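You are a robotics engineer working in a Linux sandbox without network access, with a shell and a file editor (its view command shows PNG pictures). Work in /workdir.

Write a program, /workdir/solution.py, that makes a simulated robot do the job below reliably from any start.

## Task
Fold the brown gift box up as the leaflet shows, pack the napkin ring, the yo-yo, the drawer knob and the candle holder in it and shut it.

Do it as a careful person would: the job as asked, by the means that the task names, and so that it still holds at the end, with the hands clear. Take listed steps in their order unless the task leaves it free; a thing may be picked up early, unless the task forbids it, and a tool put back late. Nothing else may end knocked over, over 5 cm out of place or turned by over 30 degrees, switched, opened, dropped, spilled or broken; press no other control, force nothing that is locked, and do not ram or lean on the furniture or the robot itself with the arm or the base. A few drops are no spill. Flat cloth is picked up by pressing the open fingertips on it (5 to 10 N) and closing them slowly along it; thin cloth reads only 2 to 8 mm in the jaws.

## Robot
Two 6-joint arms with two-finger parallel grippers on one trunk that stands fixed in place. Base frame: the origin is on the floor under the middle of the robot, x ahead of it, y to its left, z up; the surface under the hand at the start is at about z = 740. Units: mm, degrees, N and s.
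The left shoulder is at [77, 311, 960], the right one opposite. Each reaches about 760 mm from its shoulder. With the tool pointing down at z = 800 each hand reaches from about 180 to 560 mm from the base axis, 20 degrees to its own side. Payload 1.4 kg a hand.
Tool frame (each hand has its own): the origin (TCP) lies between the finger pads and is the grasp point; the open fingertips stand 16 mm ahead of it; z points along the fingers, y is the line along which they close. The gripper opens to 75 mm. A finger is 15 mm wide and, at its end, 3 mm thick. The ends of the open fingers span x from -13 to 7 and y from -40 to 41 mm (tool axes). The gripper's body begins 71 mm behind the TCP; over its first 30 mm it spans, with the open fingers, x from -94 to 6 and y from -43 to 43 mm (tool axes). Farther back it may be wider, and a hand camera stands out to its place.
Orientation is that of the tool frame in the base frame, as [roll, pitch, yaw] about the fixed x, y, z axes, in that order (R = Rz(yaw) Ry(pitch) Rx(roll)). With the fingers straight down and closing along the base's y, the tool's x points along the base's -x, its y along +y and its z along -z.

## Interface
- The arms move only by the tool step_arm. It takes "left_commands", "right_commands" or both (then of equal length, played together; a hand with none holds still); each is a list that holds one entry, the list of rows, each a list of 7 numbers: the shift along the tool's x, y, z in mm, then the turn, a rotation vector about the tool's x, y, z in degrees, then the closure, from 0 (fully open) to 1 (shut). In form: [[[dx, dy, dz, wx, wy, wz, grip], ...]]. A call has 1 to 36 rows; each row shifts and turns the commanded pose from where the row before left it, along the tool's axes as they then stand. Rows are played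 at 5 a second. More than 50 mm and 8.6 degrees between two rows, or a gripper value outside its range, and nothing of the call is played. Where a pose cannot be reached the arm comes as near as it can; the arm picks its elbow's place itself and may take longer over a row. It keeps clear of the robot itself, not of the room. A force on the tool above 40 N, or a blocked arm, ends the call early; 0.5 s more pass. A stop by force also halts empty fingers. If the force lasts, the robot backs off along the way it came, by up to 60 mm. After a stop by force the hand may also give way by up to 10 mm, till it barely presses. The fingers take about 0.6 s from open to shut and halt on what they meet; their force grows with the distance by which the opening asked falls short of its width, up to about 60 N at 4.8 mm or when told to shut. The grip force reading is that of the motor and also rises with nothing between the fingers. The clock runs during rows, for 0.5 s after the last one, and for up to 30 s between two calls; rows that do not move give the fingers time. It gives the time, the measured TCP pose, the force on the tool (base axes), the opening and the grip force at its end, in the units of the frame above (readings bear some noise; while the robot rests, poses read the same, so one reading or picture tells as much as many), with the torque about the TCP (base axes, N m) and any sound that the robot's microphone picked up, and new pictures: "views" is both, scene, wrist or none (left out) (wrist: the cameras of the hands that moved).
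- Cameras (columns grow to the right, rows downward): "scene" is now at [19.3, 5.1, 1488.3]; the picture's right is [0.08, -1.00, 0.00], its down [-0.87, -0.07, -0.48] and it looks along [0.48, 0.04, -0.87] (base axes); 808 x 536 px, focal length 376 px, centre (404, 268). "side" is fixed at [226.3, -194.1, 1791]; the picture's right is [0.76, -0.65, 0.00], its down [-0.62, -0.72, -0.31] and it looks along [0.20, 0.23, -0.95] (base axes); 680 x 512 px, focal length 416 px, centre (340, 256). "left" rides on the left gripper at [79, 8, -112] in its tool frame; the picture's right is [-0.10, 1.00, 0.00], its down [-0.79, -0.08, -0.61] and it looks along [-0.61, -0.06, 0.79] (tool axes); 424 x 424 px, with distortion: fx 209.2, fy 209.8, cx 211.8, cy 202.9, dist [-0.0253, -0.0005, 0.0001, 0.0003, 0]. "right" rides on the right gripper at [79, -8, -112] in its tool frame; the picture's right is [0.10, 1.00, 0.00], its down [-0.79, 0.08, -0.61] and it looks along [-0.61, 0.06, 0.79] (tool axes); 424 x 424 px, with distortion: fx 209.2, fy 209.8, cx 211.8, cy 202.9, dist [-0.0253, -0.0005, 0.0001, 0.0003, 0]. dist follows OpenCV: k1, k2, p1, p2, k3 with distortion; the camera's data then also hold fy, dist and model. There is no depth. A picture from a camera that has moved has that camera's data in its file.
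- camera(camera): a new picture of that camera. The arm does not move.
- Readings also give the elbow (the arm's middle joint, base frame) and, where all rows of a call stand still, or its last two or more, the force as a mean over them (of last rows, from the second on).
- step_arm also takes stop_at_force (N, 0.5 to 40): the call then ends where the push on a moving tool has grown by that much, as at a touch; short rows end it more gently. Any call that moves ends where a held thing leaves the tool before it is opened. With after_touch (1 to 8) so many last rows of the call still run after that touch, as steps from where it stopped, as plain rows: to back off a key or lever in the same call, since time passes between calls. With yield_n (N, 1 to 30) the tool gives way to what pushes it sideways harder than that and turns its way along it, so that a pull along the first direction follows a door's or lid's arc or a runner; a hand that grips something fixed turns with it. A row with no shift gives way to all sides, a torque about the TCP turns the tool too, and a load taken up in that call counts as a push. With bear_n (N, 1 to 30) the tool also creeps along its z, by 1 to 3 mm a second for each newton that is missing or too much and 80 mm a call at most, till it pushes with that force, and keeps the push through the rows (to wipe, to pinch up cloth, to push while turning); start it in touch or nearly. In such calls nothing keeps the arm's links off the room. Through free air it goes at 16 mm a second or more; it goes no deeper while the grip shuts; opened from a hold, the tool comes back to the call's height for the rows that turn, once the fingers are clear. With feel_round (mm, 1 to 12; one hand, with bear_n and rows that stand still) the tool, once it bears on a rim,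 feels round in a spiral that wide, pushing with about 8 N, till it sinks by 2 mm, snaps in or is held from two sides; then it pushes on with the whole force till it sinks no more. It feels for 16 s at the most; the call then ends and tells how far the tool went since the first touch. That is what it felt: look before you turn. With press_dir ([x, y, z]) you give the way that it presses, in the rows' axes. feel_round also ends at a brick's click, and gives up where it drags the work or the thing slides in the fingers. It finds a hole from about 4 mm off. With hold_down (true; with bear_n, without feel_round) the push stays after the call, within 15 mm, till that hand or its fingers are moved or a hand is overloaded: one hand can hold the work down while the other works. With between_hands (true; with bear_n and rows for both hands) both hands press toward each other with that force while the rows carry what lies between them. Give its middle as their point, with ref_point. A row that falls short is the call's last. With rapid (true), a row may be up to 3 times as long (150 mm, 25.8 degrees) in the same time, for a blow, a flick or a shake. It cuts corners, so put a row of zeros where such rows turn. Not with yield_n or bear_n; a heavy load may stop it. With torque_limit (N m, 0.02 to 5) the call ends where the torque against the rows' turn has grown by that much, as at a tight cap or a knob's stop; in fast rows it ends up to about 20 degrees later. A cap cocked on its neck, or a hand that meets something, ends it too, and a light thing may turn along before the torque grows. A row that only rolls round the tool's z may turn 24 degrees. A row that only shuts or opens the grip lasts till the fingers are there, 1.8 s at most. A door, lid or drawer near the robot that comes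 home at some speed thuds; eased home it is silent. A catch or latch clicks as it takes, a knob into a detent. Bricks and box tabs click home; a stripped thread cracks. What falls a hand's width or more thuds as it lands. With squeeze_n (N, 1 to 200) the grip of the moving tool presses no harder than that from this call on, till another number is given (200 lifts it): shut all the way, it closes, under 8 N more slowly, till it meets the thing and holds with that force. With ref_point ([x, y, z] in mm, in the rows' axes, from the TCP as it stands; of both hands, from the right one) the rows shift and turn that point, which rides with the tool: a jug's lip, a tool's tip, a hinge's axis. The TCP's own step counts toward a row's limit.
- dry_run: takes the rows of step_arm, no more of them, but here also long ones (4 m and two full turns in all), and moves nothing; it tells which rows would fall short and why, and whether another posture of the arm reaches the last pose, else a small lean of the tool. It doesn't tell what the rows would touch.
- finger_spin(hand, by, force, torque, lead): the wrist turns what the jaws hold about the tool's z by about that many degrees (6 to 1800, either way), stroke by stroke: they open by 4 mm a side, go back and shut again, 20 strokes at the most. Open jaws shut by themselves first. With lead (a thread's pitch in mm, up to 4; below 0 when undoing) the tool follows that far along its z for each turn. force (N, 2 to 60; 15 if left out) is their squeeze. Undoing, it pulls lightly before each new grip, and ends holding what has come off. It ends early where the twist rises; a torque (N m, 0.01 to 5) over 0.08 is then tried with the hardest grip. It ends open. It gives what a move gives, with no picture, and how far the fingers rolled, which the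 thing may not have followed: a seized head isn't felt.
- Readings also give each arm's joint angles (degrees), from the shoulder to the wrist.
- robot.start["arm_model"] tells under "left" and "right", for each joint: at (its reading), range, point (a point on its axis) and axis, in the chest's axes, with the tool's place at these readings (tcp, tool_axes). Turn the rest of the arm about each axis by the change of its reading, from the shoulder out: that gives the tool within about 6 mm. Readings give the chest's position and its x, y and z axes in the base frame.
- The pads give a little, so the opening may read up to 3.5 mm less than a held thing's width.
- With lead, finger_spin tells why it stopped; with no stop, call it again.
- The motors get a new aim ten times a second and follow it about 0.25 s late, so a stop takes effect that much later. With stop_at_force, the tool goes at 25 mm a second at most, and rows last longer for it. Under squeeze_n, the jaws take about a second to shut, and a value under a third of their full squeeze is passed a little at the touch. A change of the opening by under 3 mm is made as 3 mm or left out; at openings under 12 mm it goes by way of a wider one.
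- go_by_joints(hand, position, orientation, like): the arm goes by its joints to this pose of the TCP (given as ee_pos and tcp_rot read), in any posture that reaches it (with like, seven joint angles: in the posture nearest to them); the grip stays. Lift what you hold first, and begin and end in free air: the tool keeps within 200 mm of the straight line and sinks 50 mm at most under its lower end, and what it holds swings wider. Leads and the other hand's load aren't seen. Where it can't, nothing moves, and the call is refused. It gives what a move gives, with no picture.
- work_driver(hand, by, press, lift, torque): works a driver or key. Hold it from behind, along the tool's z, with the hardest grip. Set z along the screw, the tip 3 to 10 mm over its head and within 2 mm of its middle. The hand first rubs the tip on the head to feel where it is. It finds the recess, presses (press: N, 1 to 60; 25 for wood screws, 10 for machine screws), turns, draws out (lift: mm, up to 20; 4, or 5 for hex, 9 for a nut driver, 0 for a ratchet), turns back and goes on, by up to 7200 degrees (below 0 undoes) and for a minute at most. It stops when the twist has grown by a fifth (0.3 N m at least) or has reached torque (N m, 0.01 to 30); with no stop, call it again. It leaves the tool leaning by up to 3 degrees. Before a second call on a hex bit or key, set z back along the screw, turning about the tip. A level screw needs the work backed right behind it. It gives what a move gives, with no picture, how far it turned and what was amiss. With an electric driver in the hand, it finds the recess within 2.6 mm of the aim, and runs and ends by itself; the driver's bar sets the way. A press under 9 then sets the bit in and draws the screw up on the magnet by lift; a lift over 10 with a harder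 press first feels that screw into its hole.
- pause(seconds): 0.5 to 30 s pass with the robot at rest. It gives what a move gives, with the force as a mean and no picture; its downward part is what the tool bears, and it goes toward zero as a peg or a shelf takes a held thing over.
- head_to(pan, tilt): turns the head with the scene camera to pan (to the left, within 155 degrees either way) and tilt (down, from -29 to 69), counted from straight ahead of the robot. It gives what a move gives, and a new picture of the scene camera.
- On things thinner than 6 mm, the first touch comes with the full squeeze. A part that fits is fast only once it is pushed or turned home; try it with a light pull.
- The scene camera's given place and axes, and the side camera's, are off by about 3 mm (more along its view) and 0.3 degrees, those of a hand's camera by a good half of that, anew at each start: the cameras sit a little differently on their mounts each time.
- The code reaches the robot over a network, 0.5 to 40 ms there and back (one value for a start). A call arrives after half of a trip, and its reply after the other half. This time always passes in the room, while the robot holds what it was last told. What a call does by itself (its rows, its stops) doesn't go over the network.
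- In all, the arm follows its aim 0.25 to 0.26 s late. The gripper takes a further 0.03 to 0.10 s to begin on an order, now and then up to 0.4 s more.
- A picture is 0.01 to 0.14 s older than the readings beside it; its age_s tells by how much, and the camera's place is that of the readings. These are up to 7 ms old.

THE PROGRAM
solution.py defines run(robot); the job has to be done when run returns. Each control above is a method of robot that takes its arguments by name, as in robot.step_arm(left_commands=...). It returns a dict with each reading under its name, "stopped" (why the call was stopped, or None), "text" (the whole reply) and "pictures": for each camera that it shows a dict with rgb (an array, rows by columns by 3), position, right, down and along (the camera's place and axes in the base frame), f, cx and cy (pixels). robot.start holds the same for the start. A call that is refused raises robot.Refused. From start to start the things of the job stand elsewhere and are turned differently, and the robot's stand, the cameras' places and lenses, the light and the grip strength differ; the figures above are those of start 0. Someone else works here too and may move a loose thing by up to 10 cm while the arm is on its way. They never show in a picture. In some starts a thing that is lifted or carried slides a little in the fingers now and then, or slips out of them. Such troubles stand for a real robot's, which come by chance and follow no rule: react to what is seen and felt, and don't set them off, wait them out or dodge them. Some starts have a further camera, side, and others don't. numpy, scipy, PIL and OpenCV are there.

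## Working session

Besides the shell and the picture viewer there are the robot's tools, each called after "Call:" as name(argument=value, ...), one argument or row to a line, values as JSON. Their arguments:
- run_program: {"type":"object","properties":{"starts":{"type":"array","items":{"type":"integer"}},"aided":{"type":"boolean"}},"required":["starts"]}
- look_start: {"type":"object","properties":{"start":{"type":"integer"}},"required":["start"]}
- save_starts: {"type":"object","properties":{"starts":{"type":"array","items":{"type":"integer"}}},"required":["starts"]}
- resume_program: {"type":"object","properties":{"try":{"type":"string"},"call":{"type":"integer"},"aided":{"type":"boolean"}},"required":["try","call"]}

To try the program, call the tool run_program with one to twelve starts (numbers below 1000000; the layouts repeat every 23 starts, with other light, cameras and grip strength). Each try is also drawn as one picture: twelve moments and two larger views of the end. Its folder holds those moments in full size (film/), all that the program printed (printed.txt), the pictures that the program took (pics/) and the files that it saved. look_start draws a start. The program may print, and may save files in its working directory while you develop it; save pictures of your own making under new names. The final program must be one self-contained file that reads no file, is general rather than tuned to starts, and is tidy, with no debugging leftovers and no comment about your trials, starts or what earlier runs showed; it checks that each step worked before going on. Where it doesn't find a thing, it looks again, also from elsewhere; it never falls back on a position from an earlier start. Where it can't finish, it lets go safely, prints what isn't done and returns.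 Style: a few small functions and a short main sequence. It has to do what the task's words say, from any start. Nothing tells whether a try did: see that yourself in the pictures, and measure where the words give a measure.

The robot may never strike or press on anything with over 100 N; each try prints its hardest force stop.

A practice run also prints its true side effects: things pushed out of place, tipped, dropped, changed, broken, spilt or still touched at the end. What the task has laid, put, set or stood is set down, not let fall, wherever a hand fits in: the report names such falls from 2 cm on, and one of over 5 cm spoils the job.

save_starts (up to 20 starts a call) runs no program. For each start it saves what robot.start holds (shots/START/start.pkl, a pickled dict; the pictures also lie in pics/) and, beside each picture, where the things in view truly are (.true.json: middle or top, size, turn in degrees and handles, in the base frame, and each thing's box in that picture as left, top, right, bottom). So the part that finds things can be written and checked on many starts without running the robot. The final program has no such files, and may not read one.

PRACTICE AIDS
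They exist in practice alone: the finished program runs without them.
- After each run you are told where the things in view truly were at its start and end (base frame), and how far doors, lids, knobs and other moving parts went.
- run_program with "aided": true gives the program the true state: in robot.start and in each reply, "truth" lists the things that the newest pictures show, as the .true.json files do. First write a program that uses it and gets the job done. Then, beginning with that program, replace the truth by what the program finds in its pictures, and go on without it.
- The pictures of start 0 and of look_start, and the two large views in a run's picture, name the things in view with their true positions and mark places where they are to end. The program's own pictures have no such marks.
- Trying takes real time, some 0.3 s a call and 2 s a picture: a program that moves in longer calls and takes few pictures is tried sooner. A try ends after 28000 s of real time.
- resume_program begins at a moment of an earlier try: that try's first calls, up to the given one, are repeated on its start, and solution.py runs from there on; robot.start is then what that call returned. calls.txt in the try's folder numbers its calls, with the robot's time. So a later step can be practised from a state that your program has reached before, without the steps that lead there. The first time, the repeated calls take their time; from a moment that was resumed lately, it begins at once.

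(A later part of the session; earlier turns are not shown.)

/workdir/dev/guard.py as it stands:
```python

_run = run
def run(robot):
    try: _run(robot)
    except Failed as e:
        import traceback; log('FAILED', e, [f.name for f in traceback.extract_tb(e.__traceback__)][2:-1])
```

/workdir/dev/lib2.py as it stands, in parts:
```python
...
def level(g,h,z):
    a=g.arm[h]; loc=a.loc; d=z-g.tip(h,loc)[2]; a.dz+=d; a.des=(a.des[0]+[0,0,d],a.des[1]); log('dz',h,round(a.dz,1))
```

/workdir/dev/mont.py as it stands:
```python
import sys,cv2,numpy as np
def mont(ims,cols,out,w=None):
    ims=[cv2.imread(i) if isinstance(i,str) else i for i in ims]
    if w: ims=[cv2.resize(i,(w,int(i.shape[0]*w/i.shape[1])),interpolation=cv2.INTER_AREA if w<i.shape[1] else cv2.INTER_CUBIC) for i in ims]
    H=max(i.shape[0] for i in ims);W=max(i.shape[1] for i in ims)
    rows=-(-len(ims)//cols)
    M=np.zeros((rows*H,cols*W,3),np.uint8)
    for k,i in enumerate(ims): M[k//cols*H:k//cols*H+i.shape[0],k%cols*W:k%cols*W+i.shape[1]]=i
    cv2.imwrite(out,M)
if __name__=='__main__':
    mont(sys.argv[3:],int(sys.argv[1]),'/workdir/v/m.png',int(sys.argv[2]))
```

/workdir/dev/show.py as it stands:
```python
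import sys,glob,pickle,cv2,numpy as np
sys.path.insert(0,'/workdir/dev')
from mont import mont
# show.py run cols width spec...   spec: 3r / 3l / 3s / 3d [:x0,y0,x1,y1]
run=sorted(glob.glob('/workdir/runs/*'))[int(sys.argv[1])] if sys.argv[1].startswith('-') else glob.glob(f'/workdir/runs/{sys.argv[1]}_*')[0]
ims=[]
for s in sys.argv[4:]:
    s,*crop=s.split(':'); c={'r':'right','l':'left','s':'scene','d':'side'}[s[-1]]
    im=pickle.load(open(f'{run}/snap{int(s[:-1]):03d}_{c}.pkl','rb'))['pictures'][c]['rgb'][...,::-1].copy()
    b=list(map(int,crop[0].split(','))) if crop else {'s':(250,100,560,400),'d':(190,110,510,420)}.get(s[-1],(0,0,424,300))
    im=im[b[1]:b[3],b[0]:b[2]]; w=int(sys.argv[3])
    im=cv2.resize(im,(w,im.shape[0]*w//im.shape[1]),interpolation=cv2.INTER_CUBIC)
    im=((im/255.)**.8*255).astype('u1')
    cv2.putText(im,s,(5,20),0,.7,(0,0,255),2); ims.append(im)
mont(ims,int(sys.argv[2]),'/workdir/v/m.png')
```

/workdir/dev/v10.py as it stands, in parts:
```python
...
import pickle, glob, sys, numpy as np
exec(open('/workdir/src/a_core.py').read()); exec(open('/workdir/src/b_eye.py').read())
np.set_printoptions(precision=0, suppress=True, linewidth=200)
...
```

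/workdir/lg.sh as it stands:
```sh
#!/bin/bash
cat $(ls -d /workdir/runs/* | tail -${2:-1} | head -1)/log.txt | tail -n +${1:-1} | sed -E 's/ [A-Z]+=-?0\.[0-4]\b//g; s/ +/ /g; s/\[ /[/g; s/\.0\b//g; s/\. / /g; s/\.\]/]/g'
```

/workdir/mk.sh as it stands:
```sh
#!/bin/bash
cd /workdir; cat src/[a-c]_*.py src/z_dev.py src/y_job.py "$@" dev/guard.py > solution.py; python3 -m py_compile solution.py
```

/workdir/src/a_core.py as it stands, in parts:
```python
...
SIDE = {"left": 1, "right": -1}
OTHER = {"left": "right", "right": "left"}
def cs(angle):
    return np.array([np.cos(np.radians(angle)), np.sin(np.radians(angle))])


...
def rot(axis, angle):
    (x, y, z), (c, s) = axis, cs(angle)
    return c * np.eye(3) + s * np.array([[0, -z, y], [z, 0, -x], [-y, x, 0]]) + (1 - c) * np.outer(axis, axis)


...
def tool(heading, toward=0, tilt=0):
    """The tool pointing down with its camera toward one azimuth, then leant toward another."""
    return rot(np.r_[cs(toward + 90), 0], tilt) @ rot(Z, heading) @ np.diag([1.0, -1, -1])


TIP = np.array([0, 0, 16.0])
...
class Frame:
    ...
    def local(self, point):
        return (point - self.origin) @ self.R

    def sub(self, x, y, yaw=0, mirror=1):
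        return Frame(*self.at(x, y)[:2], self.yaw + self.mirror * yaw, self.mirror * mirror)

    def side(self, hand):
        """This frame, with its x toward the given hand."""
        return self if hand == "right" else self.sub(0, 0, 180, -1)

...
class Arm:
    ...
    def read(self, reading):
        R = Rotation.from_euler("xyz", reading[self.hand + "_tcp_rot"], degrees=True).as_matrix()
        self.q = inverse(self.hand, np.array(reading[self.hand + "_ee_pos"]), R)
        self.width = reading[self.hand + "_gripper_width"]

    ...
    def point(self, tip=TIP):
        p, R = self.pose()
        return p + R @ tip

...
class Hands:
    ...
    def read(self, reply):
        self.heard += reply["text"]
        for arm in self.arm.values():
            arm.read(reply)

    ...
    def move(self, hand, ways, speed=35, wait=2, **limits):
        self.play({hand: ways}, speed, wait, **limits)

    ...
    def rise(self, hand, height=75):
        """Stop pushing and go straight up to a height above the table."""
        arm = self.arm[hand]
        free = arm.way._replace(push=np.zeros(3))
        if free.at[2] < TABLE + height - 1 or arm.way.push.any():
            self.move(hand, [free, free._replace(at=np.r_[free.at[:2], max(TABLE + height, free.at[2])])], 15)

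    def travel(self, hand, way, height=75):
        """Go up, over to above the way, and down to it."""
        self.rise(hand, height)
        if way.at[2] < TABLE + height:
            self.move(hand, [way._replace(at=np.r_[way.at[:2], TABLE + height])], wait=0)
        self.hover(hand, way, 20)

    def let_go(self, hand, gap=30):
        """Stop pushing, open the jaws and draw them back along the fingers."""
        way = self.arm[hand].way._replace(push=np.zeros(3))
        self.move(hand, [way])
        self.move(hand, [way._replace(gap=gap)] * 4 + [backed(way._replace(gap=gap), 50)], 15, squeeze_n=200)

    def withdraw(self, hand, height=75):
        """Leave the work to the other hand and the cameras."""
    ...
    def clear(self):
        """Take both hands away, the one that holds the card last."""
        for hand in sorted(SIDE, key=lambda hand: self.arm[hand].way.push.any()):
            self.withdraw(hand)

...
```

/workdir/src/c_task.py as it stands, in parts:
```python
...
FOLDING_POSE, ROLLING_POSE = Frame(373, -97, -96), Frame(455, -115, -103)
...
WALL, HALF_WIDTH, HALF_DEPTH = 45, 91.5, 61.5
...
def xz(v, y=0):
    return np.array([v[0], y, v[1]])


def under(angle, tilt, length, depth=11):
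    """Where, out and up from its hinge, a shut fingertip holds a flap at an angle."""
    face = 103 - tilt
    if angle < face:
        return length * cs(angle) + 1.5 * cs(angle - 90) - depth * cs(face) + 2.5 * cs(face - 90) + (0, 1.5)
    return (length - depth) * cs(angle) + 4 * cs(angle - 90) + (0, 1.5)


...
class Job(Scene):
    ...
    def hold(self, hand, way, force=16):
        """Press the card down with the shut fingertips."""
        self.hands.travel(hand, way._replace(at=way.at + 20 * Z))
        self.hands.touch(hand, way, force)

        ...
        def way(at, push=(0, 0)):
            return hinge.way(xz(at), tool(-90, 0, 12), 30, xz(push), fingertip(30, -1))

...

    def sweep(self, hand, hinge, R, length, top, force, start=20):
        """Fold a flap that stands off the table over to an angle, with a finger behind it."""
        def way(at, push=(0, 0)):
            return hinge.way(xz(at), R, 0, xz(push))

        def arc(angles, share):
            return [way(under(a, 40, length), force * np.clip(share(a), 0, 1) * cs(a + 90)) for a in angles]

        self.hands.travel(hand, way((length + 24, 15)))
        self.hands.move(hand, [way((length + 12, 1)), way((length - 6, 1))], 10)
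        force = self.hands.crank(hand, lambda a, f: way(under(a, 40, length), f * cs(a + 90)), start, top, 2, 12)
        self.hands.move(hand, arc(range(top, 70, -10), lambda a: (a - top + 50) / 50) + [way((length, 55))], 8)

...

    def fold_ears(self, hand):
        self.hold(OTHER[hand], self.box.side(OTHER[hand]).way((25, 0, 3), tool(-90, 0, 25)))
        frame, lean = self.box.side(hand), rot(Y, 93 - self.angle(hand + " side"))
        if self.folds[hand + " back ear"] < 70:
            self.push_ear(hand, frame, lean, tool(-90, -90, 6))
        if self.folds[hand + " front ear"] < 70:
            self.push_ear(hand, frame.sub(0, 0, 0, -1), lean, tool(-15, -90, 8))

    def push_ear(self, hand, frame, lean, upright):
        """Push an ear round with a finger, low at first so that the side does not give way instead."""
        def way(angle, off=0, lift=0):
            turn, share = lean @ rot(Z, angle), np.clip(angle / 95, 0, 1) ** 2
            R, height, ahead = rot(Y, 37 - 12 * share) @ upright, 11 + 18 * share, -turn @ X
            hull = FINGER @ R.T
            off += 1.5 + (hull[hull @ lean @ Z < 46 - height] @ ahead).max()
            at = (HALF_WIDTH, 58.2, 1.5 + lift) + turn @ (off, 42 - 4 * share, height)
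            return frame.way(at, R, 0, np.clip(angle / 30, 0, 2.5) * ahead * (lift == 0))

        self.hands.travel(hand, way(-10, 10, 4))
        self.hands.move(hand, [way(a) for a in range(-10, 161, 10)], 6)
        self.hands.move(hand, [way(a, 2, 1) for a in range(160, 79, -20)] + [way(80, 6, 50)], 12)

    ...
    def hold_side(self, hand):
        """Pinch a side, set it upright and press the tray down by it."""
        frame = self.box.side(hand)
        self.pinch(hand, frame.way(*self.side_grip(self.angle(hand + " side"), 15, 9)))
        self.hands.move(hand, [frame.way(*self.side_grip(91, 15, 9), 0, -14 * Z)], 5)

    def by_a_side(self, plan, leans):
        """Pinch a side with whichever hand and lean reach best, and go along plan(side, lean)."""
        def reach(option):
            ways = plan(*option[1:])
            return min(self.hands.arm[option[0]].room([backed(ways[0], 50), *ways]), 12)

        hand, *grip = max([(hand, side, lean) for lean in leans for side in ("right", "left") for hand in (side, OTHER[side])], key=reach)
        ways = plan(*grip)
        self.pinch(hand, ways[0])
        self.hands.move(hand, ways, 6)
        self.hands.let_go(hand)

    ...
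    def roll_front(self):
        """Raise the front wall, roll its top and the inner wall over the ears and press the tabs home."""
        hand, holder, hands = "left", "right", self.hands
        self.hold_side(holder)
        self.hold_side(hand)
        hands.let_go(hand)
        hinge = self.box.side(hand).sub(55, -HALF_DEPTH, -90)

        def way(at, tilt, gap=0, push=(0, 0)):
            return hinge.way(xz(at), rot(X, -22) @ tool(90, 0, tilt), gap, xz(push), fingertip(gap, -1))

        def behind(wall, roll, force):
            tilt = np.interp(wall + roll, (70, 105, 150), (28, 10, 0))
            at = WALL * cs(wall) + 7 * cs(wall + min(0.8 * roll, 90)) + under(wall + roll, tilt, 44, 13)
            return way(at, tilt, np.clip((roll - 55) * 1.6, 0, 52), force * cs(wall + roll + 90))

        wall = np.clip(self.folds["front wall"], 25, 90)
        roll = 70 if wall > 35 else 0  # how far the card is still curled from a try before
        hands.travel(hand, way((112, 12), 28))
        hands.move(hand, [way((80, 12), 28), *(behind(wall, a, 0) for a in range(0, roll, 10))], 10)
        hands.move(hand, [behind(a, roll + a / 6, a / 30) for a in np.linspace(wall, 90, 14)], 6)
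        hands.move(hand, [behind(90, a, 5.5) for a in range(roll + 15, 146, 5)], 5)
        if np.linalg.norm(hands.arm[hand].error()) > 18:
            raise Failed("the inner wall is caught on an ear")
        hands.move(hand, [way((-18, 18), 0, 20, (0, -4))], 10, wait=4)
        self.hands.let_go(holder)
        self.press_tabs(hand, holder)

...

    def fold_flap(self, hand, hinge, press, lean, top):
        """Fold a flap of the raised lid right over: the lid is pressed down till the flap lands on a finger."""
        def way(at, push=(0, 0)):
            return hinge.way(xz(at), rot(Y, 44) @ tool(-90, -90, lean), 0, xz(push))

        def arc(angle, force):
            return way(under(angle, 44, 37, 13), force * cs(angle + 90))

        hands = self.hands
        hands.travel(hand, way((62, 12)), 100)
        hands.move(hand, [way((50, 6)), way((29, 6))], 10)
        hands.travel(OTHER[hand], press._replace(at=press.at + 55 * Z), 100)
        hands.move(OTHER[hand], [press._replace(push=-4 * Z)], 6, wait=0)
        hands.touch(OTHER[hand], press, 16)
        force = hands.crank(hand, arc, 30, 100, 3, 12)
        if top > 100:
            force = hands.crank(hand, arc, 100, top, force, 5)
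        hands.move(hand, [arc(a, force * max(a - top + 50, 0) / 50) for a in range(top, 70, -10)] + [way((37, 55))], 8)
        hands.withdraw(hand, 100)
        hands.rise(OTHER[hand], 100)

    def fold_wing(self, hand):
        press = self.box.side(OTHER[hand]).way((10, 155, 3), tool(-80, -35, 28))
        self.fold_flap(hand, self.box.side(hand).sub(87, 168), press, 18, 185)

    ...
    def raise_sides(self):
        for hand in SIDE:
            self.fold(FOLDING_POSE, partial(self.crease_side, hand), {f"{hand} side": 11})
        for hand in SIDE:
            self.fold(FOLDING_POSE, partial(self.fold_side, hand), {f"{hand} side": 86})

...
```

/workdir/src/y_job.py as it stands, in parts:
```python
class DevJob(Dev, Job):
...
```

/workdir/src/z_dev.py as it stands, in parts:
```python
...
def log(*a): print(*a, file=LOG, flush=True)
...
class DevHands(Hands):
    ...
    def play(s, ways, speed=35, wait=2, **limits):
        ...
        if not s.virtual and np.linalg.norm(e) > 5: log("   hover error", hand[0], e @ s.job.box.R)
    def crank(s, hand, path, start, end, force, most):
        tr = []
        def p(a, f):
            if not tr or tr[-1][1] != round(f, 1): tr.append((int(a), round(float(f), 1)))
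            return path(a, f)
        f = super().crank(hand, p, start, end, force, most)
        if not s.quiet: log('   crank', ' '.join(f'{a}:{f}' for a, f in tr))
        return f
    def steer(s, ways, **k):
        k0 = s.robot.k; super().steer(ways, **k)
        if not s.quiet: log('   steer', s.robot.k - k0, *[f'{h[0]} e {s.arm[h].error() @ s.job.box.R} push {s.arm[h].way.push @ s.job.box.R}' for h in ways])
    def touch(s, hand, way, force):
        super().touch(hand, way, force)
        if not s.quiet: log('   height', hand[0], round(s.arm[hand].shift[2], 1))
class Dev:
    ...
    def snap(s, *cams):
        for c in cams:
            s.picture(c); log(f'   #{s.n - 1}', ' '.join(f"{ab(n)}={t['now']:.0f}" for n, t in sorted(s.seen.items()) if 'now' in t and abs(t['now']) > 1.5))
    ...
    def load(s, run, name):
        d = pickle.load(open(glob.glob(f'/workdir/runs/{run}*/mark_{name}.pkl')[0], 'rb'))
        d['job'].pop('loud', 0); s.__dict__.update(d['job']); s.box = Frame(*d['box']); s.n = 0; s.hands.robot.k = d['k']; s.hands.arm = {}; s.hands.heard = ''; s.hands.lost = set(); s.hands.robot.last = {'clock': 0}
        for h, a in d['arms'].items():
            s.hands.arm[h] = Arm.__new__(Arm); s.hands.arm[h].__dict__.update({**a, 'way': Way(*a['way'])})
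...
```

Call:
run_program(
  starts=[3,4],
  aided=true,
)

```text
start 3: the program ran to its end; ended at 1033 s after 544 calls; force stops 0; side effects: none; picture: runs/084_start3/film.png
truly, at the start (base frame, mm): brown gift box middle [391.0, -45.0, 741.0], turned -92.0 degrees; napkin ring middle [543.0, 216.0, 754.0], turned -150.0 degrees; brown gift box inside top [393.0, -45.0, 743.0], turned -92.0 degrees; yo-yo middle [321.0, 174.0, 754.0], turned -76.0 degrees; drawer knob middle [587.0, -268.0, 753.0], turned -73.0 degrees; candle holder middle [376.0, -261.0, 753.0], turned 103.0 degrees; brown gift box left front ear middle [308.0, 71.0, 741.0], turned to -0.0 degrees (shut 90.0, open 0.0); brown gift box right front ear middle [301.0, -157.0, 741.0], turned to -0.0 degrees (shut 90.0, open 0.0); brown gift box inner wall middle [256.0, -42.0, 741.0], turned to -0.0 degrees (shut 90.0, open 0.0); brown gift box left side middle [394.0, 69.0, 741.0], turned to 0.0 degrees (shut 90.0, open 0.0); brown gift box wall top middle [281.0, -42.0, 741.0], turned to -0.0 degrees (shut 90.0, open 0.0); brown gift box right side middle [388.0, -159.0, 741.0], turned to 0.0 degrees (shut 90.0, open 0.0); brown gift box front wall middle [307.0, -43.0, 741.0], turned to -0.0 degrees (shut 90.0, open 0.0); brown gift box right back ear middle [472.0, -161.0, 741.0], turned to 0.0 degrees (shut 90.0, open 0.0); brown gift box left back ear middle [478.0, 66.0, 741.0], turned to 0.0 degrees (shut 90.0, open 0.0); brown gift box back wall middle [476.0, -48.0, 741.0], turned to -0.0 degrees (shut 90.0, open 0.0)
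truly, at the end (base frame, mm): brown gift box middle [312.0, -65.0, 741.0], turned -86.0 degrees; napkin ring middle [427.0, 280.0, 754.0], turned -143.0 degrees; brown gift box inside top [314.0, -65.0, 743.0], turned -86.0 degrees; yo-yo middle [360.0, 281.0, 754.0], turned -77.0 degrees; drawer knob middle [428.0, -444.0, 753.0], turned -98.0 degrees; candle holder middle [350.0, -442.0, 753.0], turned 101.0 degrees; brown gift box right side middle [318.0, -156.0, 764.0], turned to 90.8 degrees (shut 90.0, open 0.0); brown gift box right front ear middle [258.0, -131.0, 764.0], turned to 89.6 degrees (shut 90.0, open 0.0); brown gift box right back ear middle [376.0, -127.0, 764.0], turned to 85.8 degrees (shut 90.0, open 0.0); brown gift box right lid wing middle [479.0, -150.0, 777.0], turned to 60.4 degrees (shut 90.0, open 0.0); brown gift box wall top middle [254.0, -69.0, 786.0], turned to 91.0 degrees (shut 90.0, open 0.0); brown gift box inner wall middle [258.0, -69.0, 764.0], turned to 88.1 degrees (shut 90.0, open 0.0); brown gift box front wall middle [250.0, -69.0, 764.0], turned to 89.4 degrees (shut 90.0, open 0.0); box leaflet middle [703.0, 301.0, 873.0], turned -86.0 degrees; brown gift box left back ear middle [386.0, 43.0, 764.0], turned to -28.6 degrees (shut 90.0, open 0.0); brown gift box back wall middle [396.0, -60.0, 746.0], turned to 12.2 degrees (shut 90.0, open 0.0)
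truly, parts that move: brown gift box left front ear turns from 90 (shut) to 0 (open) degrees: -0 at the start, -58.3 to 163.2 on the way, 89.6 at the end; brown gift box right front ear turns from 90 (shut) to 0 (open) degrees: -0 at the start, -54.1 to 161.8 on the way, 89.6 at the end; brown gift box inner wall turns from 90 (shut) to 0 (open) degrees: -0 at the start, -0.3 to 98.4 on the way, 88.1 at the end; brown gift box left side turns from 90 (shut) to 0 (open) degrees: 0 at the start, -0.1 to 155.3 on the way, 90 at the end; brown gift box wall top turns from 90 (shut) to 0 (open) degrees: -0 at the start, -0.5 to 97.7 on the way, 91 at the end; brown gift box right side turns from 90 (shut) to 0 (open) degrees: 0 at the start, -0.1 to 153.9 on the way, 90.8 at the end; brown gift box front wall turns from 90 (shut) to 0 (open) degrees: -0 at the start, -0 to 90.5 on the way, 89.4 at the end; brown gift box right back ear turns from 90 (shut) to 0 (open) degrees: 0 at the start, -54 to 164.7 on the way, 85.8 at the end
Trouble: an arm was stopped

start 4: the program ran to its end; ended at 586 s after 321 calls; force stops 2, the hardest at 40 N; side effects: none; picture: runs/084_start4/film.png
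truly, at the start (base frame, mm): brown gift box middle [392.0, -94.0, 741.0], turned -83.0 degrees; napkin ring middle [282.0, 159.0, 754.0], turned 81.0 degrees; brown gift box inside top [394.0, -94.0, 743.0], turned -83.0 degrees; yo-yo middle [441.0, 161.0, 754.0], turned 50.0 degrees; drawer knob middle [285.0, -317.0, 753.0], turned 143.0 degrees; candle holder middle [534.0, -308.0, 753.0], turned -82.0 degrees; brown gift box right front ear middle [320.0, -218.0, 741.0], turned to -0.0 degrees (shut 90.0, open 0.0); brown gift box right side middle [407.0, -207.0, 741.0], turned to 0.0 degrees (shut 90.0, open 0.0); brown gift box right back ear middle [489.0, -196.0, 741.0], turned to 0.0 degrees (shut 90.0, open 0.0); brown gift box front wall middle [308.0, -104.0, 741.0], turned to -0.0 degrees (shut 90.0, open 0.0); brown gift box wall top middle [283.0, -108.0, 741.0], turned to -0.0 degrees (shut 90.0, open 0.0); brown gift box inner wall middle [258.0, -111.0, 741.0], turned to 0.0 degrees (shut 90.0, open 0.0); brown gift box left front ear middle [292.0, 8.0, 741.0], turned to -0.0 degrees (shut 90.0, open 0.0); brown gift box back wall middle [476.0, -83.0, 741.0], turned to -0.0 degrees (shut 90.0, open 0.0); brown gift box left side middle [378.0, 19.0, 741.0], turned to 0.0 degrees (shut 90.0, open 0.0); brown gift box right lid wing middle [570.0, -176.0, 741.0], turned to 0.0 degrees (shut 90.0, open 0.0)
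truly, at the end (base frame, mm): brown gift box middle [374.0, -110.0, 741.0], turned -94.0 degrees; napkin ring middle [420.0, 282.0, 754.0], turned 81.0 degrees; brown gift box inside top [376.0, -110.0, 743.0], turned -94.0 degrees; yo-yo middle [348.0, 278.0, 754.0], turned 51.0 degrees; drawer knob middle [428.0, -448.0, 753.0], turned 145.0 degrees; candle holder middle [345.0, -445.0, 753.0], turned -109.0 degrees; brown gift box right front ear middle [282.0, -205.0, 764.0], turned to -17.7 degrees (shut 90.0, open 0.0); brown gift box right side middle [368.0, -203.0, 764.0], turned to 87.8 degrees (shut 90.0, open 0.0); brown gift box right back ear middle [449.0, -216.0, 764.0], turned to -17.8 degrees (shut 90.0, open 0.0); brown gift box right lid wing middle [532.0, -225.0, 742.0], turned to 1.2 degrees (shut 90.0, open 0.0); brown gift box front wall middle [290.0, -104.0, 742.0], turned to 0.1 degrees (shut 90.0, open 0.0); brown gift box wall top middle [264.0, -102.0, 742.0], turned to -0.0 degrees (shut 90.0, open 0.0); brown gift box inner wall middle [239.0, -101.0, 742.0], turned to -0.0 degrees (shut 90.0, open 0.0); box leaflet middle [679.0, 343.0, 873.0], turned -76.0 degrees; brown gift box back wall middle [458.0, -116.0, 742.0], turned to 0.0 degrees (shut 90.0, open 0.0); brown gift box lid middle [537.0, -122.0, 742.0], turned to -0.0 degrees (shut 90.0, open 0.0)
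truly, parts that move: brown gift box right front ear turns from 90 (shut) to 0 (open) degrees: -0 at the start, -38.8 to 0.3 on the way, -17.7 at the end; brown gift box right side turns from 90 (shut) to 0 (open) degrees: 0 at the start, -0.1 to 149.5 on the way, 87.8 at the end; brown gift box right back ear turns from 90 (shut) to 0 (open) degrees: 0 at the start, -38.7 to 0.3 on the way, -17.8 at the end; brown gift box front wall turns from 90 (shut) to 0 (open) degrees: -0 at the start, -0 to 1.3 on the way, 0.1 at the end; brown gift box wall top turns from 90 (shut) to 0 (open) degrees: -0 at the start, -0 to -0 on the way, -0 at the end; brown gift box inner wall turns from 90 (shut) to 0 (open) degrees: 0 at the start, 0 to 0 on the way, -0 at the end; brown gift box left front ear turns from 90 (shut) to 0 (open) degrees: -0 at the start, -48.5 to 151.5 on the way, 79.4 at the end; brown gift box back wall turns from 90 (shut) to 0 (open) degrees: -0 at the start, -0.2 to 11.3 on the way, 0 at the end
Trouble: an arm was stopped
Trouble: an arm was stopped
```

```bash
cd /workdir && for k in 2 1; do ./lg.sh 1 $k | sed -n '/fold_side left/,$p' | grep -v -E 'let_go|hover error|MARK|pinch<|height' | sed -E 's/\[[A-Z ]+\]$//; s/<(act|roll_front|press_tabs|fold_wing)//' | cut -c1-230; done
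```

```text
308s c179 fold_side left
 #32 [371 -96 264] (-0.5 0.8 -0.3) LS=89 LFE=0/-32 
364s c215 fold_side right
 #33 [371 -96 264] (-0.6 1 -0.1) LFE=0/-32 RS=90/89 RBE=0/-29 RFE=0/-29 
422s c253 fold_ears left
 #34 [371 -96 264] (-0.6 0.1 -0.3) LS=91 LBE=-15 LFE=-3 RBE=0/-29 RFE=0/-29 
476s c271 fold_ears left
 #35 [371 -96 264] (-0.8 0.4 -0.3) LS=81 LBE=138 LFE=89 RBE=0/-29 RFE=0/-29 
531s c289 fold_ears right
 #36 [371 -96 264] (-1.1 0.2 -0.4) RS=78/77 RBE=85/86 RFE=87/84 
586s c307 crease_end 1
 #37 [369 -100 264] (0.4 0.7 -0.5) BW=18/19 
616s c320 carry
 #38 [450 -118 257] (-0.9 0.3 -0.2) 
638s c332 crease_end -1
 #39 [449 -119 257] (-1 0.5 -0.1) FW=22/23 
667s c345 roll_front
679 r hold_side [90 18 17] e [-1 3 -0] F [1 -1 14] w2.1 
 TEXT ['travel', 'pinch'] ["left hand out of reach, approached as far as the arm can: row 15 (row 15: the arm can't take that pose from this posture; short by 9 mm and 1 degrees)"]
683 l travel<pinch [-106 -12 63] e [-15 -19 -12] F [-2 -4 -1] w36 STOP
 TROUBLE an arm was stopped
 #40 [448 -120 257] (-1.6 1.8 -0.3) FW=20/18 WT=13/-0 IW=-17/0 
700s c362 roll_front
712 r hold_side [91 17 18] e [0 2 1] F [2 -0 16] w2.1 
725 l hold_side [-90 -4 12] e [1 -19 -6] F [0 0 13] w2.1 
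739 l roll_front [-56 -151 5] e [-1 -9 -7] F [-2 -5 3] w0 
 #41 BW=18 FW=15 LFE=85 LS=90 RBE=85 RFE=86 RS=91
746 l roll_front [-56 -53 85] e [-1 3 0] F [-3 -6 0] w0 
 #42 BW=18 FW=90 IW=6 LFE=90 LS=88 RBE=86 RFE=90 RS=91 WT=7
752 l roll_front [-55 -35 15] e [-0 -2 -8] F [1 7 2] w52.1 
 #43 BW=18 FW=88 IW=57 LBE=-29 LFE=90 LS=90 RBE=86 RFE=90 RS=92 WT=98
754 l roll_front [-52 -45 15] e [3 -1 -3] F [-0 -7 3] w21.3 
 #44 BW=18 FW=89 IW=61 LBE=-29 LFE=90 LS=90 RBE=86 RFE=90 RS=92 WT=97
 steer 8 r e [2 -6 -5] push [-1 3 -1]
774 r bear [54 -56 47] e [-1 -3 -3] F [1 3 19] w0 
776 l press_tabs [-54 -55 15] e [1 -1 -3] F [-2 -8 -2] w17.5 
 #45 BW=18 FW=90 IW=84 LBE=-29 LFE=90 LS=90 RBE=86 RFE=90 RS=92 WT=80
779 l press_tabs [-53 -55 15] e [2 -2 -3] F [0 -1 0] w20.3 
 #46 BW=18 FW=88 IW=78 LBE=-29 LFE=90 LS=90 RBE=86 RFE=90 RS=92 WT=86
781 l press_tabs [-54 -55 15] e [1 -2 -3] F [-1 -3 -0] w15.7 
 #47 BW=17 FW=90 IW=91 LBE=-29 LFE=90 LS=90 RBE=86 RFE=90 RS=91 WT=76
783 l press_tabs [-54 -55 15] e [1 -2 -3] F [-1 -1 1] w19.9 
 #48 BW=17 FW=88 IW=85 LBE=-29 LFE=90 LS=90 RBE=86 RFE=90 RS=91 WT=82
 TEXT ['press_tabs', 'roll_front'] ['heard: click, click']
785 l press_tabs [-54 -58 15] e [1 -4 -3] F [1 -0 -0] w9.4 
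 #49 BW=17 FW=90 IW=98 LBE=-29 LFE=90 LS=90 RBE=86 RFE=90 RS=91 WT=82
787 l press_tabs [-54 -57 15] e [1 -3 -3] F [1 0 0] w20.3 
 #50 BW=17 FW=89 IW=90 LBE=-29 LFE=90 LS=90 RBE=86 RFE=90 RS=91 WT=90
 #51 [449 -124 256] (0.4 -0.2 -0.7) FW=89/89 WT=66/91 IW=1/88 
802s c424 carry
 #52 [314 -62 274] (0.8 1.3 -0.5) LBE=142/-29 
826s c436 fold_wing left
835 l fold_flap [-117 169 6] e [-1 1 0] F [-1 -2 2] w0 
843 r fold_flap [13 146 6] e [3 -9 3] F [2 -1 9] w0 
 crank 35:3 45:4.6 45:5.4 50:5.5 65:6 80:6.1 95:4.9
 crank 105:3.9 120:3.6 150:3.1 165:3 180:2.7
867 l fold_flap [-125 167 52] e [-1 -1 -3] F [1 4 -1] w0 
 #53 [310 -64 273] (1.3 2.1 -1.1) LBE=143/-29 LW=91 
879s c464 fold_wing right
887 r fold_flap [117 163 3] e [1 -5 -3] F [0 3 -1] w0 
896 l fold_flap [-15 148 2] e [-5 -7 -1] F [-1 -2 7] w0 
 crank 35:3 45:6.4 45:9 50:7.6 65:5.8 80:4.2 95:3.8
 crank 105:3.7 120:3.9 135:4.1 150:4 165:2.9 180:1.6
920 r fold_flap [125 166 50] e [1 -2 -5] F [-1 -1 -2] w0 
 #54 [310 -63 273] (1.8 1.6 -0.6) LBE=143/-29 RW=59/59 
932s c492 fold_wing right
940 r fold_flap [117 163 3] e [1 -5 -3] F [1 3 -2] w0 
949 l fold_flap [-17 145 0] e [-7 -10 -3] F [-3 -0 10] w0 
 crank 35:3 50:2.4 65:2.2 80:2.5 95:2.6
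 crank 105:3 120:3.3 135:3.7 165:2.6 180:1.4
970 r fold_flap [125 166 51] e [1 -2 -4] F [-1 0 -2] w0 
 #55 [310 -64 273] (1.8 1.7 -0.5) LBE=143/-29 RW=59/60 
982s c518 fold_wing right
991 r fold_flap [117 165 4] e [1 -3 -2] F [1 3 -1] w0 
999 l fold_flap [-17 145 0] e [-7 -10 -3] F [-2 -1 8] w0 
 crank 35:3 50:2.4 65:2.2 80:2.4 95:2.8
 crank 105:3 120:3.2 135:3.5 150:3.6 165:2.6 180:1.3
1021 r fold_flap [125 164 51] e [1 -4 -4] F [-1 -0 -2] w0 
 #56 [310 -64 273] (1.7 1.5 -1) LBE=144/-29 RW=59/60 
FAILED the right wing would not fold ['script', 'fold_lid']
311s c179 fold_side left
 TEXT ['sweep', 'fold_side'] ['stopped in row 6 (left hand): the force on the tool passed its limit at 40 N (the readings are from after the stop); the commanded pose is now the measured one']
327 l sweep<fold_side [-134 3 5] e [-4 3 4] F [1 2 0] w0 STOP
 TROUBLE an arm was stopped
 #32 [375 -107 266] (-0.4 0 0.1) LS=18 
346s c198 fold_side left
 #33 [375 -106 266] (-0.4 0.2 0.1) LS=90 
401s c234 fold_side right
 #34 [375 -107 266] (-0.5 -0.2 0.3) RS=89/88 RBE=0/-18 RFE=0/-18 
459s c272 fold_ears left
 #35 [375 -106 266] (-0.4 -0.8 0.3) LS=25 LBE=86 LFE=1 RBE=0/-18 RFE=0/-18 
514s c290 fold_ears left
 TEXT ['hover', 'hover'] ['stopped in row 6 (left hand): the force on the tool passed its limit at 40 N (the readings are from after the stop); the commanded pose is now the measured one']
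528 l hover<hover [-139 -105 4] e [-6 -12 9] F [-3 0 3] w0 STOP
 TROUBLE an arm was stopped
 #36 [374 -108 266] (-0.2 -0.7 0.3) LS=26 LBE=86 LFE=2 RBE=0/-18 RFE=0/-18 
548s c307 fold_ears left
 #37 [375 -108 266] (0.1 -0.7 -0.3) LS=33 LBE=85 LFE=81 RBE=0/-18 RFE=0/-18 
FAILED the left side and left back ear and left front ear would not fold ['script', 'turn_ears_in']
```

```bash
cd /workdir && cat > dev/f2.py <<'EOF'
def run(robot):
    j = DevJob(robot); H = j.hands; j.load('084_start3', 'c464'); H.quiet = False
    n = [0]; play = H.play
    def p(ways, speed=35, wait=2, **k):
        play(ways, speed, wait, **k)
        if speed == 5 and wait == 1:
            n[0] += 1
            if n[0] % 2: log(j.box.local(H.arm['right'].point())); j.snap('right')
    H.play = p
    j.fold_wing('right')
EOF
./mk.sh dev/f2.py
```

```text
(no output)
```

Call:
resume_program(
  try="084_start3",
  call=464,
  aided=true,
)

```text
start 3: the program ran to its end; ended at 927 s after 33 calls; force stops 0; side effects: none; picture: runs/085_start3/film.png
truly, at the start (base frame, mm): brown gift box middle [391.0, -45.0, 741.0], turned -92.0 degrees; napkin ring middle [543.0, 216.0, 754.0], turned -150.0 degrees; brown gift box inside top [393.0, -45.0, 743.0], turned -92.0 degrees; yo-yo middle [321.0, 174.0, 754.0], turned -76.0 degrees; drawer knob middle [587.0, -268.0, 753.0], turned -73.0 degrees; candle holder middle [376.0, -261.0, 753.0], turned 103.0 degrees; brown gift box left front ear middle [308.0, 71.0, 741.0], turned to -0.0 degrees (shut 90.0, open 0.0); brown gift box right front ear middle [301.0, -157.0, 741.0], turned to -0.0 degrees (shut 90.0, open 0.0); brown gift box inner wall middle [256.0, -42.0, 741.0], turned to -0.0 degrees (shut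 90.0, open 0.0); brown gift box left side middle [394.0, 69.0, 741.0], turned to 0.0 degrees (shut 90.0, open 0.0); brown gift box wall top middle [281.0, -42.0, 741.0], turned to -0.0 degrees (shut 90.0, open 0.0); brown gift box right side middle [388.0, -159.0, 741.0], turned to 0.0 degrees (shut 90.0, open 0.0); brown gift box front wall middle [307.0, -43.0, 741.0], turned to -0.0 degrees (shut 90.0, open 0.0); brown gift box right back ear middle [472.0, -161.0, 741.0], turned to 0.0 degrees (shut 90.0, open 0.0); brown gift box left back ear middle [478.0, 66.0, 741.0], turned to 0.0 degrees (shut 90.0, open 0.0); brown gift box back wall middle [476.0, -48.0, 741.0], turned to -0.0 degrees (shut 90.0, open 0.0)
truly, at the end (base frame, mm): brown gift box middle [312.0, -64.0, 741.0], turned -87.0 degrees; napkin ring middle [427.0, 280.0, 754.0], turned -143.0 degrees; brown gift box inside top [313.0, -64.0, 743.0], turned -87.0 degrees; yo-yo middle [360.0, 281.0, 754.0], turned -77.0 degrees; drawer knob middle [428.0, -444.0, 753.0], turned -98.0 degrees; candle holder middle [350.0, -442.0, 753.0], turned 101.0 degrees; brown gift box lid middle [472.0, -55.0, 763.0], turned to -0.3 degrees (shut 90.0, open 0.0); brown gift box left lid wing middle [466.0, 31.0, 779.0], turned to 94.1 degrees (shut 90.0, open 0.0); brown gift box lid flap middle [545.0, -50.0, 778.0], turned to 0.1 degrees (shut 90.0, open 0.0); brown gift box back wall middle [395.0, -59.0, 746.0], turned to 12.2 degrees (shut 90.0, open 0.0); brown gift box right lid wing middle [478.0, -150.0, 777.0], turned to 58.4 degrees (shut 90.0, open 0.0); brown gift box left back ear middle [386.0, 44.0, 764.0], turned to -28.9 degrees (shut 90.0, open 0.0); brown gift box right back ear middle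 [375.0, -126.0, 764.0], turned to 85.9 degrees (shut 90.0, open 0.0); brown gift box left side middle [306.0, 27.0, 764.0], turned to 90.0 degrees (shut 90.0, open 0.0); brown gift box right side middle [317.0, -155.0, 764.0], turned to 90.9 degrees (shut 90.0, open 0.0); brown gift box wall top middle [253.0, -68.0, 786.0], turned to 91.0 degrees (shut 90.0, open 0.0)
truly, parts that move: brown gift box left front ear turns from 90 (shut) to 0 (open) degrees: -0 at the start, -58.3 to 163.2 on the way, 89.6 at the end; brown gift box right front ear turns from 90 (shut) to 0 (open) degrees: -0 at the start, -54.1 to 161.8 on the way, 89.6 at the end; brown gift box inner wall turns from 90 (shut) to 0 (open) degrees: -0 at the start, -0.3 to 98.4 on the way, 88.1 at the end; brown gift box left side turns from 90 (shut) to 0 (open) degrees: 0 at the start, -0.1 to 155.3 on the way, 90 at the end; brown gift box wall top turns from 90 (shut) to 0 (open) degrees: -0 at the start, -0.5 to 97.7 on the way, 91 at the end; brown gift box right side turns from 90 (shut) to 0 (open) degrees: 0 at the start, -0.1 to 153.9 on the way, 90.9 at the end; brown gift box front wall turns from 90 (shut) to 0 (open) degrees: -0 at the start, -0 to 90.5 on the way, 89.4 at the end; brown gift box right back ear turns from 90 (shut) to 0 (open) degrees: 0 at the start, -54 to 164.7 on the way, 85.9 at the end
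```

```bash
cd /workdir && ./lg.sh | grep -v ' p<' | sed -E 's/ (FW|IW|WT|[LR][FB]E|[LR]S)=-?[0-9]+//g'; python3 dev/show.py -1 3 420 1r 2r 3r 4r 5r 6r
```

```text
 height l -6
[120 164 1]
 #0 BW=7 LW=94 RW=17
[111 164 16]
 #1 BW=7 LW=94 RW=49
[90 163 26]
 #2 BW=7 LW=94 RW=91
[85 164 25]
 #3 BW=7 LW=94 RW=99
 crank 35:3 45:6.3 45:8.3 50:8.1 65:6.2 80:4.7 95:4
[84 162 13]
 #4 BW=7 LW=94 RW=106
[88 164 -0]
 #5 BW=7 LW=94 RW=65
[87 163 -2]
 #6 BW=7 LW=94 RW=65
 crank 105:3.6 120:3.8 135:4 150:3.9 165:2.7 180:1.4
```

View /workdir/v/m.png

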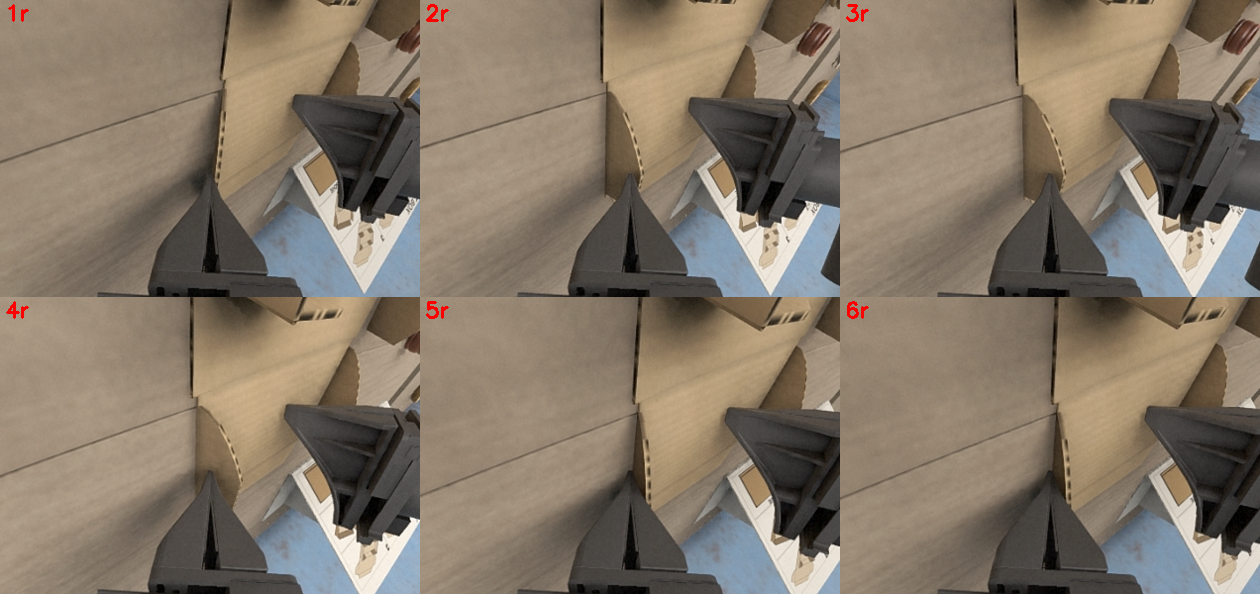

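```bash
cd /workdir && python3 - <<'EOF'
s=open('src/a_core.py').read()
a=s.index('    def crank('); b=s.index('    def steer(')
s=s[:a]+s[b:]
open('src/a_core.py','w').write(s)
s=open('src/c_task.py').read()
a=s.index('    def sweep('); b=s.index('    def fold_ears(')
s=s[:a]+'''    def sweep(self, hand, hinge, R, length, start, top):
        """Fold a flap over to an angle with the finger that is under it, and ease it back."""
        def arc(angle, force):
            return hinge.way(xz(under(angle, 42, length)), R, 0, xz(force * cs(angle + 90)))

        self.hands.steer({hand: [arc(a, 4) for a in np.linspace(start, top, 12)]})
        back = [arc(a, max(a - top + 50, 0) / 12) for a in range(top, 70, -10)]
        self.hands.move(hand, [*back, hinge.way((length, 0, 55), R)], 8)

    def fold_side(self, hand):
        self.hold(OTHER[hand], self.box.side(OTHER[hand]).way((10, 0, 3), tool(-90, 0, 25)))
        hinge, R = self.box.side(hand).sub(HALF_WIDTH, 0), tool(-90, 0, 40)
        self.hands.travel(hand, hinge.way((69, 0, 15), R))
        self.hands.move(hand, [hinge.way((x, 0, 2), R) for x in (57, 41)], 10)
        self.sweep(hand, hinge, R, WALL, 25, 149)

'''+s[b:]
a=s.index('    def fold_flap('); b=s.index('    def fold_wing(')
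s=s[:a]+'''    def fold_flap(self, hand, hinge, press, lean, top):
        """Fold a flap of the raised lid right over: the lid is pressed down till the flap lands on a finger."""
        hands, R = self.hands, rot(Y, 44) @ tool(-90, -90, lean)
        hands.travel(hand, hinge.way((62, 0, 12), R), 100)
        hands.move(hand, [hinge.way((x, 0, 6), R) for x in (50, 29)], 10)
        hands.travel(OTHER[hand], press._replace(at=press.at + 55 * Z), 100)
        hands.move(OTHER[hand], [press._replace(push=-4 * Z)], 6, wait=0)
        hands.touch(OTHER[hand], press, 16)
        self.sweep(hand, hinge, R, 37, 35, top)
        hands.withdraw(hand, 100)
        hands.rise(OTHER[hand], 100)

'''+s[b:]
s=s.replace("press, 18, 185)","press, 18, 178)")
s=s.replace("self.hands.travel(hand, way(-10, 10, 4))","self.hands.travel(hand, way(-25, 8, 4))").replace("for a in range(-10, 161, 10)], 6)","for a in range(-20, 161, 10)], 6)")
s=s.replace('''        self.hold_side(hand)
        hands.let_go(hand)
''','''        self.nudge_side(hand)
''')
s=s.replace('''    def by_a_side(''','''    def nudge_side(self, hand):
        """Push a side upright, so that its ears come down level."""
        out, against = (self.box.side(hand).way((x, 0, 33), tool(-90, 0, 25), 0, -push * X) for x, push in ((122, 0), (93, 2)))
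        self.hands.travel(hand, out)
        self.hands.move(hand, [against, against, out], 6)

    def by_a_side(''')
s=s.replace('''{f"{hand} side": 86})''','''{f"{hand} side": 82})''')
s=s.replace("way((-18, 18), 0, 20, (0, -4))","way((-18, 12), 0, 22, (0, -2))")
open('src/c_task.py','w').write(s)
s=open('src/z_dev.py').read()
a=s.index('    def crank('); b=s.index('    def steer(')
s=s[:a]+s[b:]
open('src/z_dev.py','w').write(s)
EOF
cat > dev/f2.py <<'EOF'
class J(DevJob):
    def press_tabs(s, hand, presser):
        hands = s.hands; arm = hands.arm[hand]
        around = arm.way._replace(at=arm.way.at - arm.way.R @ (arm.way.tip - TIP), tip=TIP, push=np.zeros(3))
        for _ in range(3):
            hands.move(hand, [around._replace(gap=8.5)], wait=6)
            hands.move(hand, [around._replace(gap=18)], wait=4)
            if "click" in hands.heard: return hands.let_go(hand, 70)
        Job.press_tabs(s, hand, presser)
def run(robot):
    j = J(robot); H = j.hands
    if H.virtual:
        j.box = ROLLING_POSE; j.folds.update({'left side': 80, 'right side': 70, 'front wall': 21}); j.nudge_side('left'); H.clear(); j.box = FOLDING_POSE
        for h in SIDE: j.fold_ears(h); H.clear()
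        return log(H.worst)
    j.load('082_start4', 'c312'); H.quiet = False
    j.film = {'roll_front': ('left',), 'press_tabs': ('left',), 'nudge_side': ('left',)}
    j.roll_front()
EOF
./mk.sh dev/f2.py; ./vr.sh
```

```text
!! l travel<nudge_side room -7 arms 136 leaf 46 [482.   4. 815.] [26. 79. 15. 80. 66. 14.]
!! l hover<hover room 5 arms 197 leaf 21 [482.   4. 794.] [26. 75. 27. 72. 66. 14.]
!! l nudge_side<run room -3 arms 177 leaf 21 [476. -24. 773.] [29. 81. 20. 72. 66. 17.]
!! l rise<withdraw room -7 arms 197 leaf 21 [482.   4. 815.] [26. 79. 15. 80. 66. 14.]
!! r withdraw<clear room 6 arms 495 leaf 389 [ 283. -211.  992.] [18.  3. 96. 82. 90. 18.]
[-7. 33. 11.]
```

Call:
resume_program(
  try="082_start4",
  call=312,
  aided=true,
)

```text
start 4: the program ran to its end; ended at 697 s after 65 calls; force stops 0; side effects: gift box roll is still touched; picture: runs/086_start4/film.png
truly, at the start (base frame, mm): brown gift box middle [392.0, -94.0, 741.0], turned -83.0 degrees; napkin ring middle [282.0, 159.0, 754.0], turned 81.0 degrees; brown gift box inside top [394.0, -94.0, 743.0], turned -83.0 degrees; yo-yo middle [441.0, 161.0, 754.0], turned 50.0 degrees; drawer knob middle [285.0, -317.0, 753.0], turned 143.0 degrees; candle holder middle [534.0, -308.0, 753.0], turned -82.0 degrees; brown gift box right front ear middle [320.0, -218.0, 741.0], turned to -0.0 degrees (shut 90.0, open 0.0); brown gift box right side middle [407.0, -207.0, 741.0], turned to 0.0 degrees (shut 90.0, open 0.0); brown gift box right back ear middle [489.0, -196.0, 741.0], turned to 0.0 degrees (shut 90.0, open 0.0); brown gift box front wall middle [308.0, -104.0, 741.0], turned to -0.0 degrees (shut 90.0, open 0.0); brown gift box wall top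 middle [283.0, -108.0, 741.0], turned to -0.0 degrees (shut 90.0, open 0.0); brown gift box inner wall middle [258.0, -111.0, 741.0], turned to 0.0 degrees (shut 90.0, open 0.0); brown gift box left front ear middle [292.0, 8.0, 741.0], turned to -0.0 degrees (shut 90.0, open 0.0); brown gift box back wall middle [476.0, -83.0, 741.0], turned to -0.0 degrees (shut 90.0, open 0.0); brown gift box left side middle [378.0, 19.0, 741.0], turned to 0.0 degrees (shut 90.0, open 0.0); brown gift box right lid wing middle [570.0, -176.0, 741.0], turned to 0.0 degrees (shut 90.0, open 0.0)
truly, at the end (base frame, mm): brown gift box middle [462.0, -115.0, 742.0], turned -102.0 degrees; napkin ring middle [423.0, 281.0, 754.0], turned 81.0 degrees; brown gift box inside top [464.0, -115.0, 743.0], turned -102.0 degrees; yo-yo middle [350.0, 279.0, 754.0], turned 50.0 degrees; drawer knob middle [424.0, -447.0, 753.0], turned 145.0 degrees; candle holder middle [347.0, -445.0, 753.0], turned -81.0 degrees; brown gift box right front ear middle [391.0, -165.0, 765.0], turned to 89.6 degrees (shut 90.0, open 0.0); brown gift box left front ear middle [419.0, -40.0, 765.0], turned to 89.6 degrees (shut 90.0, open 0.0); brown gift box wall top middle [405.0, -102.0, 788.0], turned to 70.7 degrees (shut 90.0, open 0.0); brown gift box inner wall middle [409.0, -103.0, 767.0], turned to 106.0 degrees (shut 90.0, open 0.0); brown gift box front wall middle [402.0, -102.0, 764.0], turned to 89.5 degrees (shut 90.0, open 0.0); brown gift box right side middle [443.0, -205.0, 765.0], turned to 88.3 degrees (shut 90.0, open 0.0); brown gift box left side middle [482.0, -25.0, 765.0], turned to 88.3 degrees (shut 90.0, open 0.0); brown gift box right back ear middle [506.0, -193.0, 766.0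], turned to 86.8 degrees (shut 90.0, open 0.0); brown gift box left back ear middle [537.0, -63.0, 766.0], turned to 81.9 degrees (shut 90.0, open 0.0); brown gift box back wall middle [544.0, -133.0, 749.0], turned to 17.0 degrees (shut 90.0, open 0.0)
truly, parts that move: brown gift box right front ear turns from 90 (shut) to 0 (open) degrees: -0 at the start, -4 to 164 on the way, 89.6 at the end; brown gift box right side turns from 90 (shut) to 0 (open) degrees: 0 at the start, -0.1 to 136.7 on the way, 88.3 at the end; brown gift box right back ear turns from 90 (shut) to 0 (open) degrees: 0 at the start, -4 to 167.7 on the way, 86.8 at the end; brown gift box front wall turns from 90 (shut) to 0 (open) degrees: -0 at the start, -0 to 90.5 on the way, 89.5 at the end; brown gift box wall top turns from 90 (shut) to 0 (open) degrees: -0 at the start, -0 to 96.4 on the way, 70.7 at the end; brown gift box inner wall turns from 90 (shut) to 0 (open) degrees: 0 at the start, 0 to 107.3 on the way, 106 at the end; brown gift box left front ear turns from 90 (shut) to 0 (open) degrees: -0 at the start, -9.9 to 162.9 on the way, 89.6 at the end; brown gift box back wall turns from 90 (shut) to 0 (open) degrees: -0 at the start, -0.3 to 28.6 on the way, 17 at the end
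```

```bash
cd /workdir && cat > rl.sh <<'EOF'
#!/bin/bash
./lg.sh 1 ${1:-1} | grep -v -E 'let_go|hover error|MARK|pinch<|height' | sed -E 's/\[[A-Z ]+\]$//; s/<[a-z_]+//; s/ (BW|[LR]BE|RFE|RS)=-?[0-9]+//g' | cut -c1-200 | sed -z 's/\n #[0-9]*//g'
EOF
chmod +x rl.sh; ./rl.sh
```

```text
615 r hold_side [89 17 15] e [-2 2 -2] F [2 -3 16] w2.2 
624 l nudge_side [-123 -4 26] e [-1 -4 -7] F [1 7 -1] w0  FW=22 LFE=86 LS=78
634 l roll_front [-55 -147 6] e [-0 -5 -6] F [-2 -4 1] w0  FW=19 LFE=86 LS=78
641 l roll_front [-55 -52 85] e [-0 4 0] F [-2 -6 -0] w0  FW=90 IW=5 LFE=91 LS=77 WT=6
647 l roll_front [-55 -36 16] e [-0 -3 -8] F [1 6 2] w52.2  FW=89 IW=63 LFE=90 LS=90 WT=96
649 l roll_front [-53 -44 15] e [2 -1 3] F [-1 -6 4] w22  FW=89 IW=61 LFE=90 LS=90 WT=96
656 l press_tabs [-52 -44 18] e [3 11 6] F [-3 -5 3] w12.2  FW=89 IW=100 LFE=90 LS=88 WT=73
658 l press_tabs [-52 -44 15] e [3 10 3] F [0 -1 2] w18  FW=89 IW=100 LFE=90 LS=88 WT=73
660 l press_tabs [-53 -45 15] e [2 10 3] F [-0 -3 2] w9.4  FW=90 IW=107 LFE=90 LS=88 WT=71
662 l press_tabs [-53 -45 15] e [2 10 3] F [-1 -2 1] w17.6  FW=90 IW=107 LFE=90 LS=88 WT=70
664 l press_tabs [-53 -45 15] e [2 9 3] F [-0 -2 1] w9.7  FW=90 IW=107 LFE=90 LS=88 WT=71
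666 l press_tabs [-53 -45 15] e [2 9 3] F [-0 -1 0] w17.6  FW=90 IW=107 LFE=90 LS=88 WT=70
 steer 8 r e [-1 1 -3] push [0 0 -1]
682 r bear [51 -52 49] e [-4 1 -1] F [2 -0 21] w0 
684 l press_tabs [-54 -45 14] e [1 9 2] F [-1 -1 2] w9.7  FW=90 IW=107 LFE=90 LS=88 WT=71
685 l press_tabs [-54 -45 14] e [1 9 2] F [-1 -2 1] w17.6  FW=90 IW=107 LFE=90 LS=88 WT=71
688 l press_tabs [-54 -45 13] e [1 9 1] F [-0 -2 2] w9.7  FW=90 IW=107 LFE=90 LS=88 WT=71
689 l press_tabs [-54 -45 13] e [1 9 1] F [-1 -2 0] w17.6  FW=90 IW=107 LFE=90 LS=88 WT=71
692 l press_tabs [-54 -45 13] e [1 9 1] F [0 -1 2] w10.1  FW=90 IW=107 LFE=90 LS=88 WT=71
693 l press_tabs [-55 -45 13] e [0 9 1] F [-1 -2 0] w18  FW=90 IW=106 LFE=90 LS=88 WT=71
```

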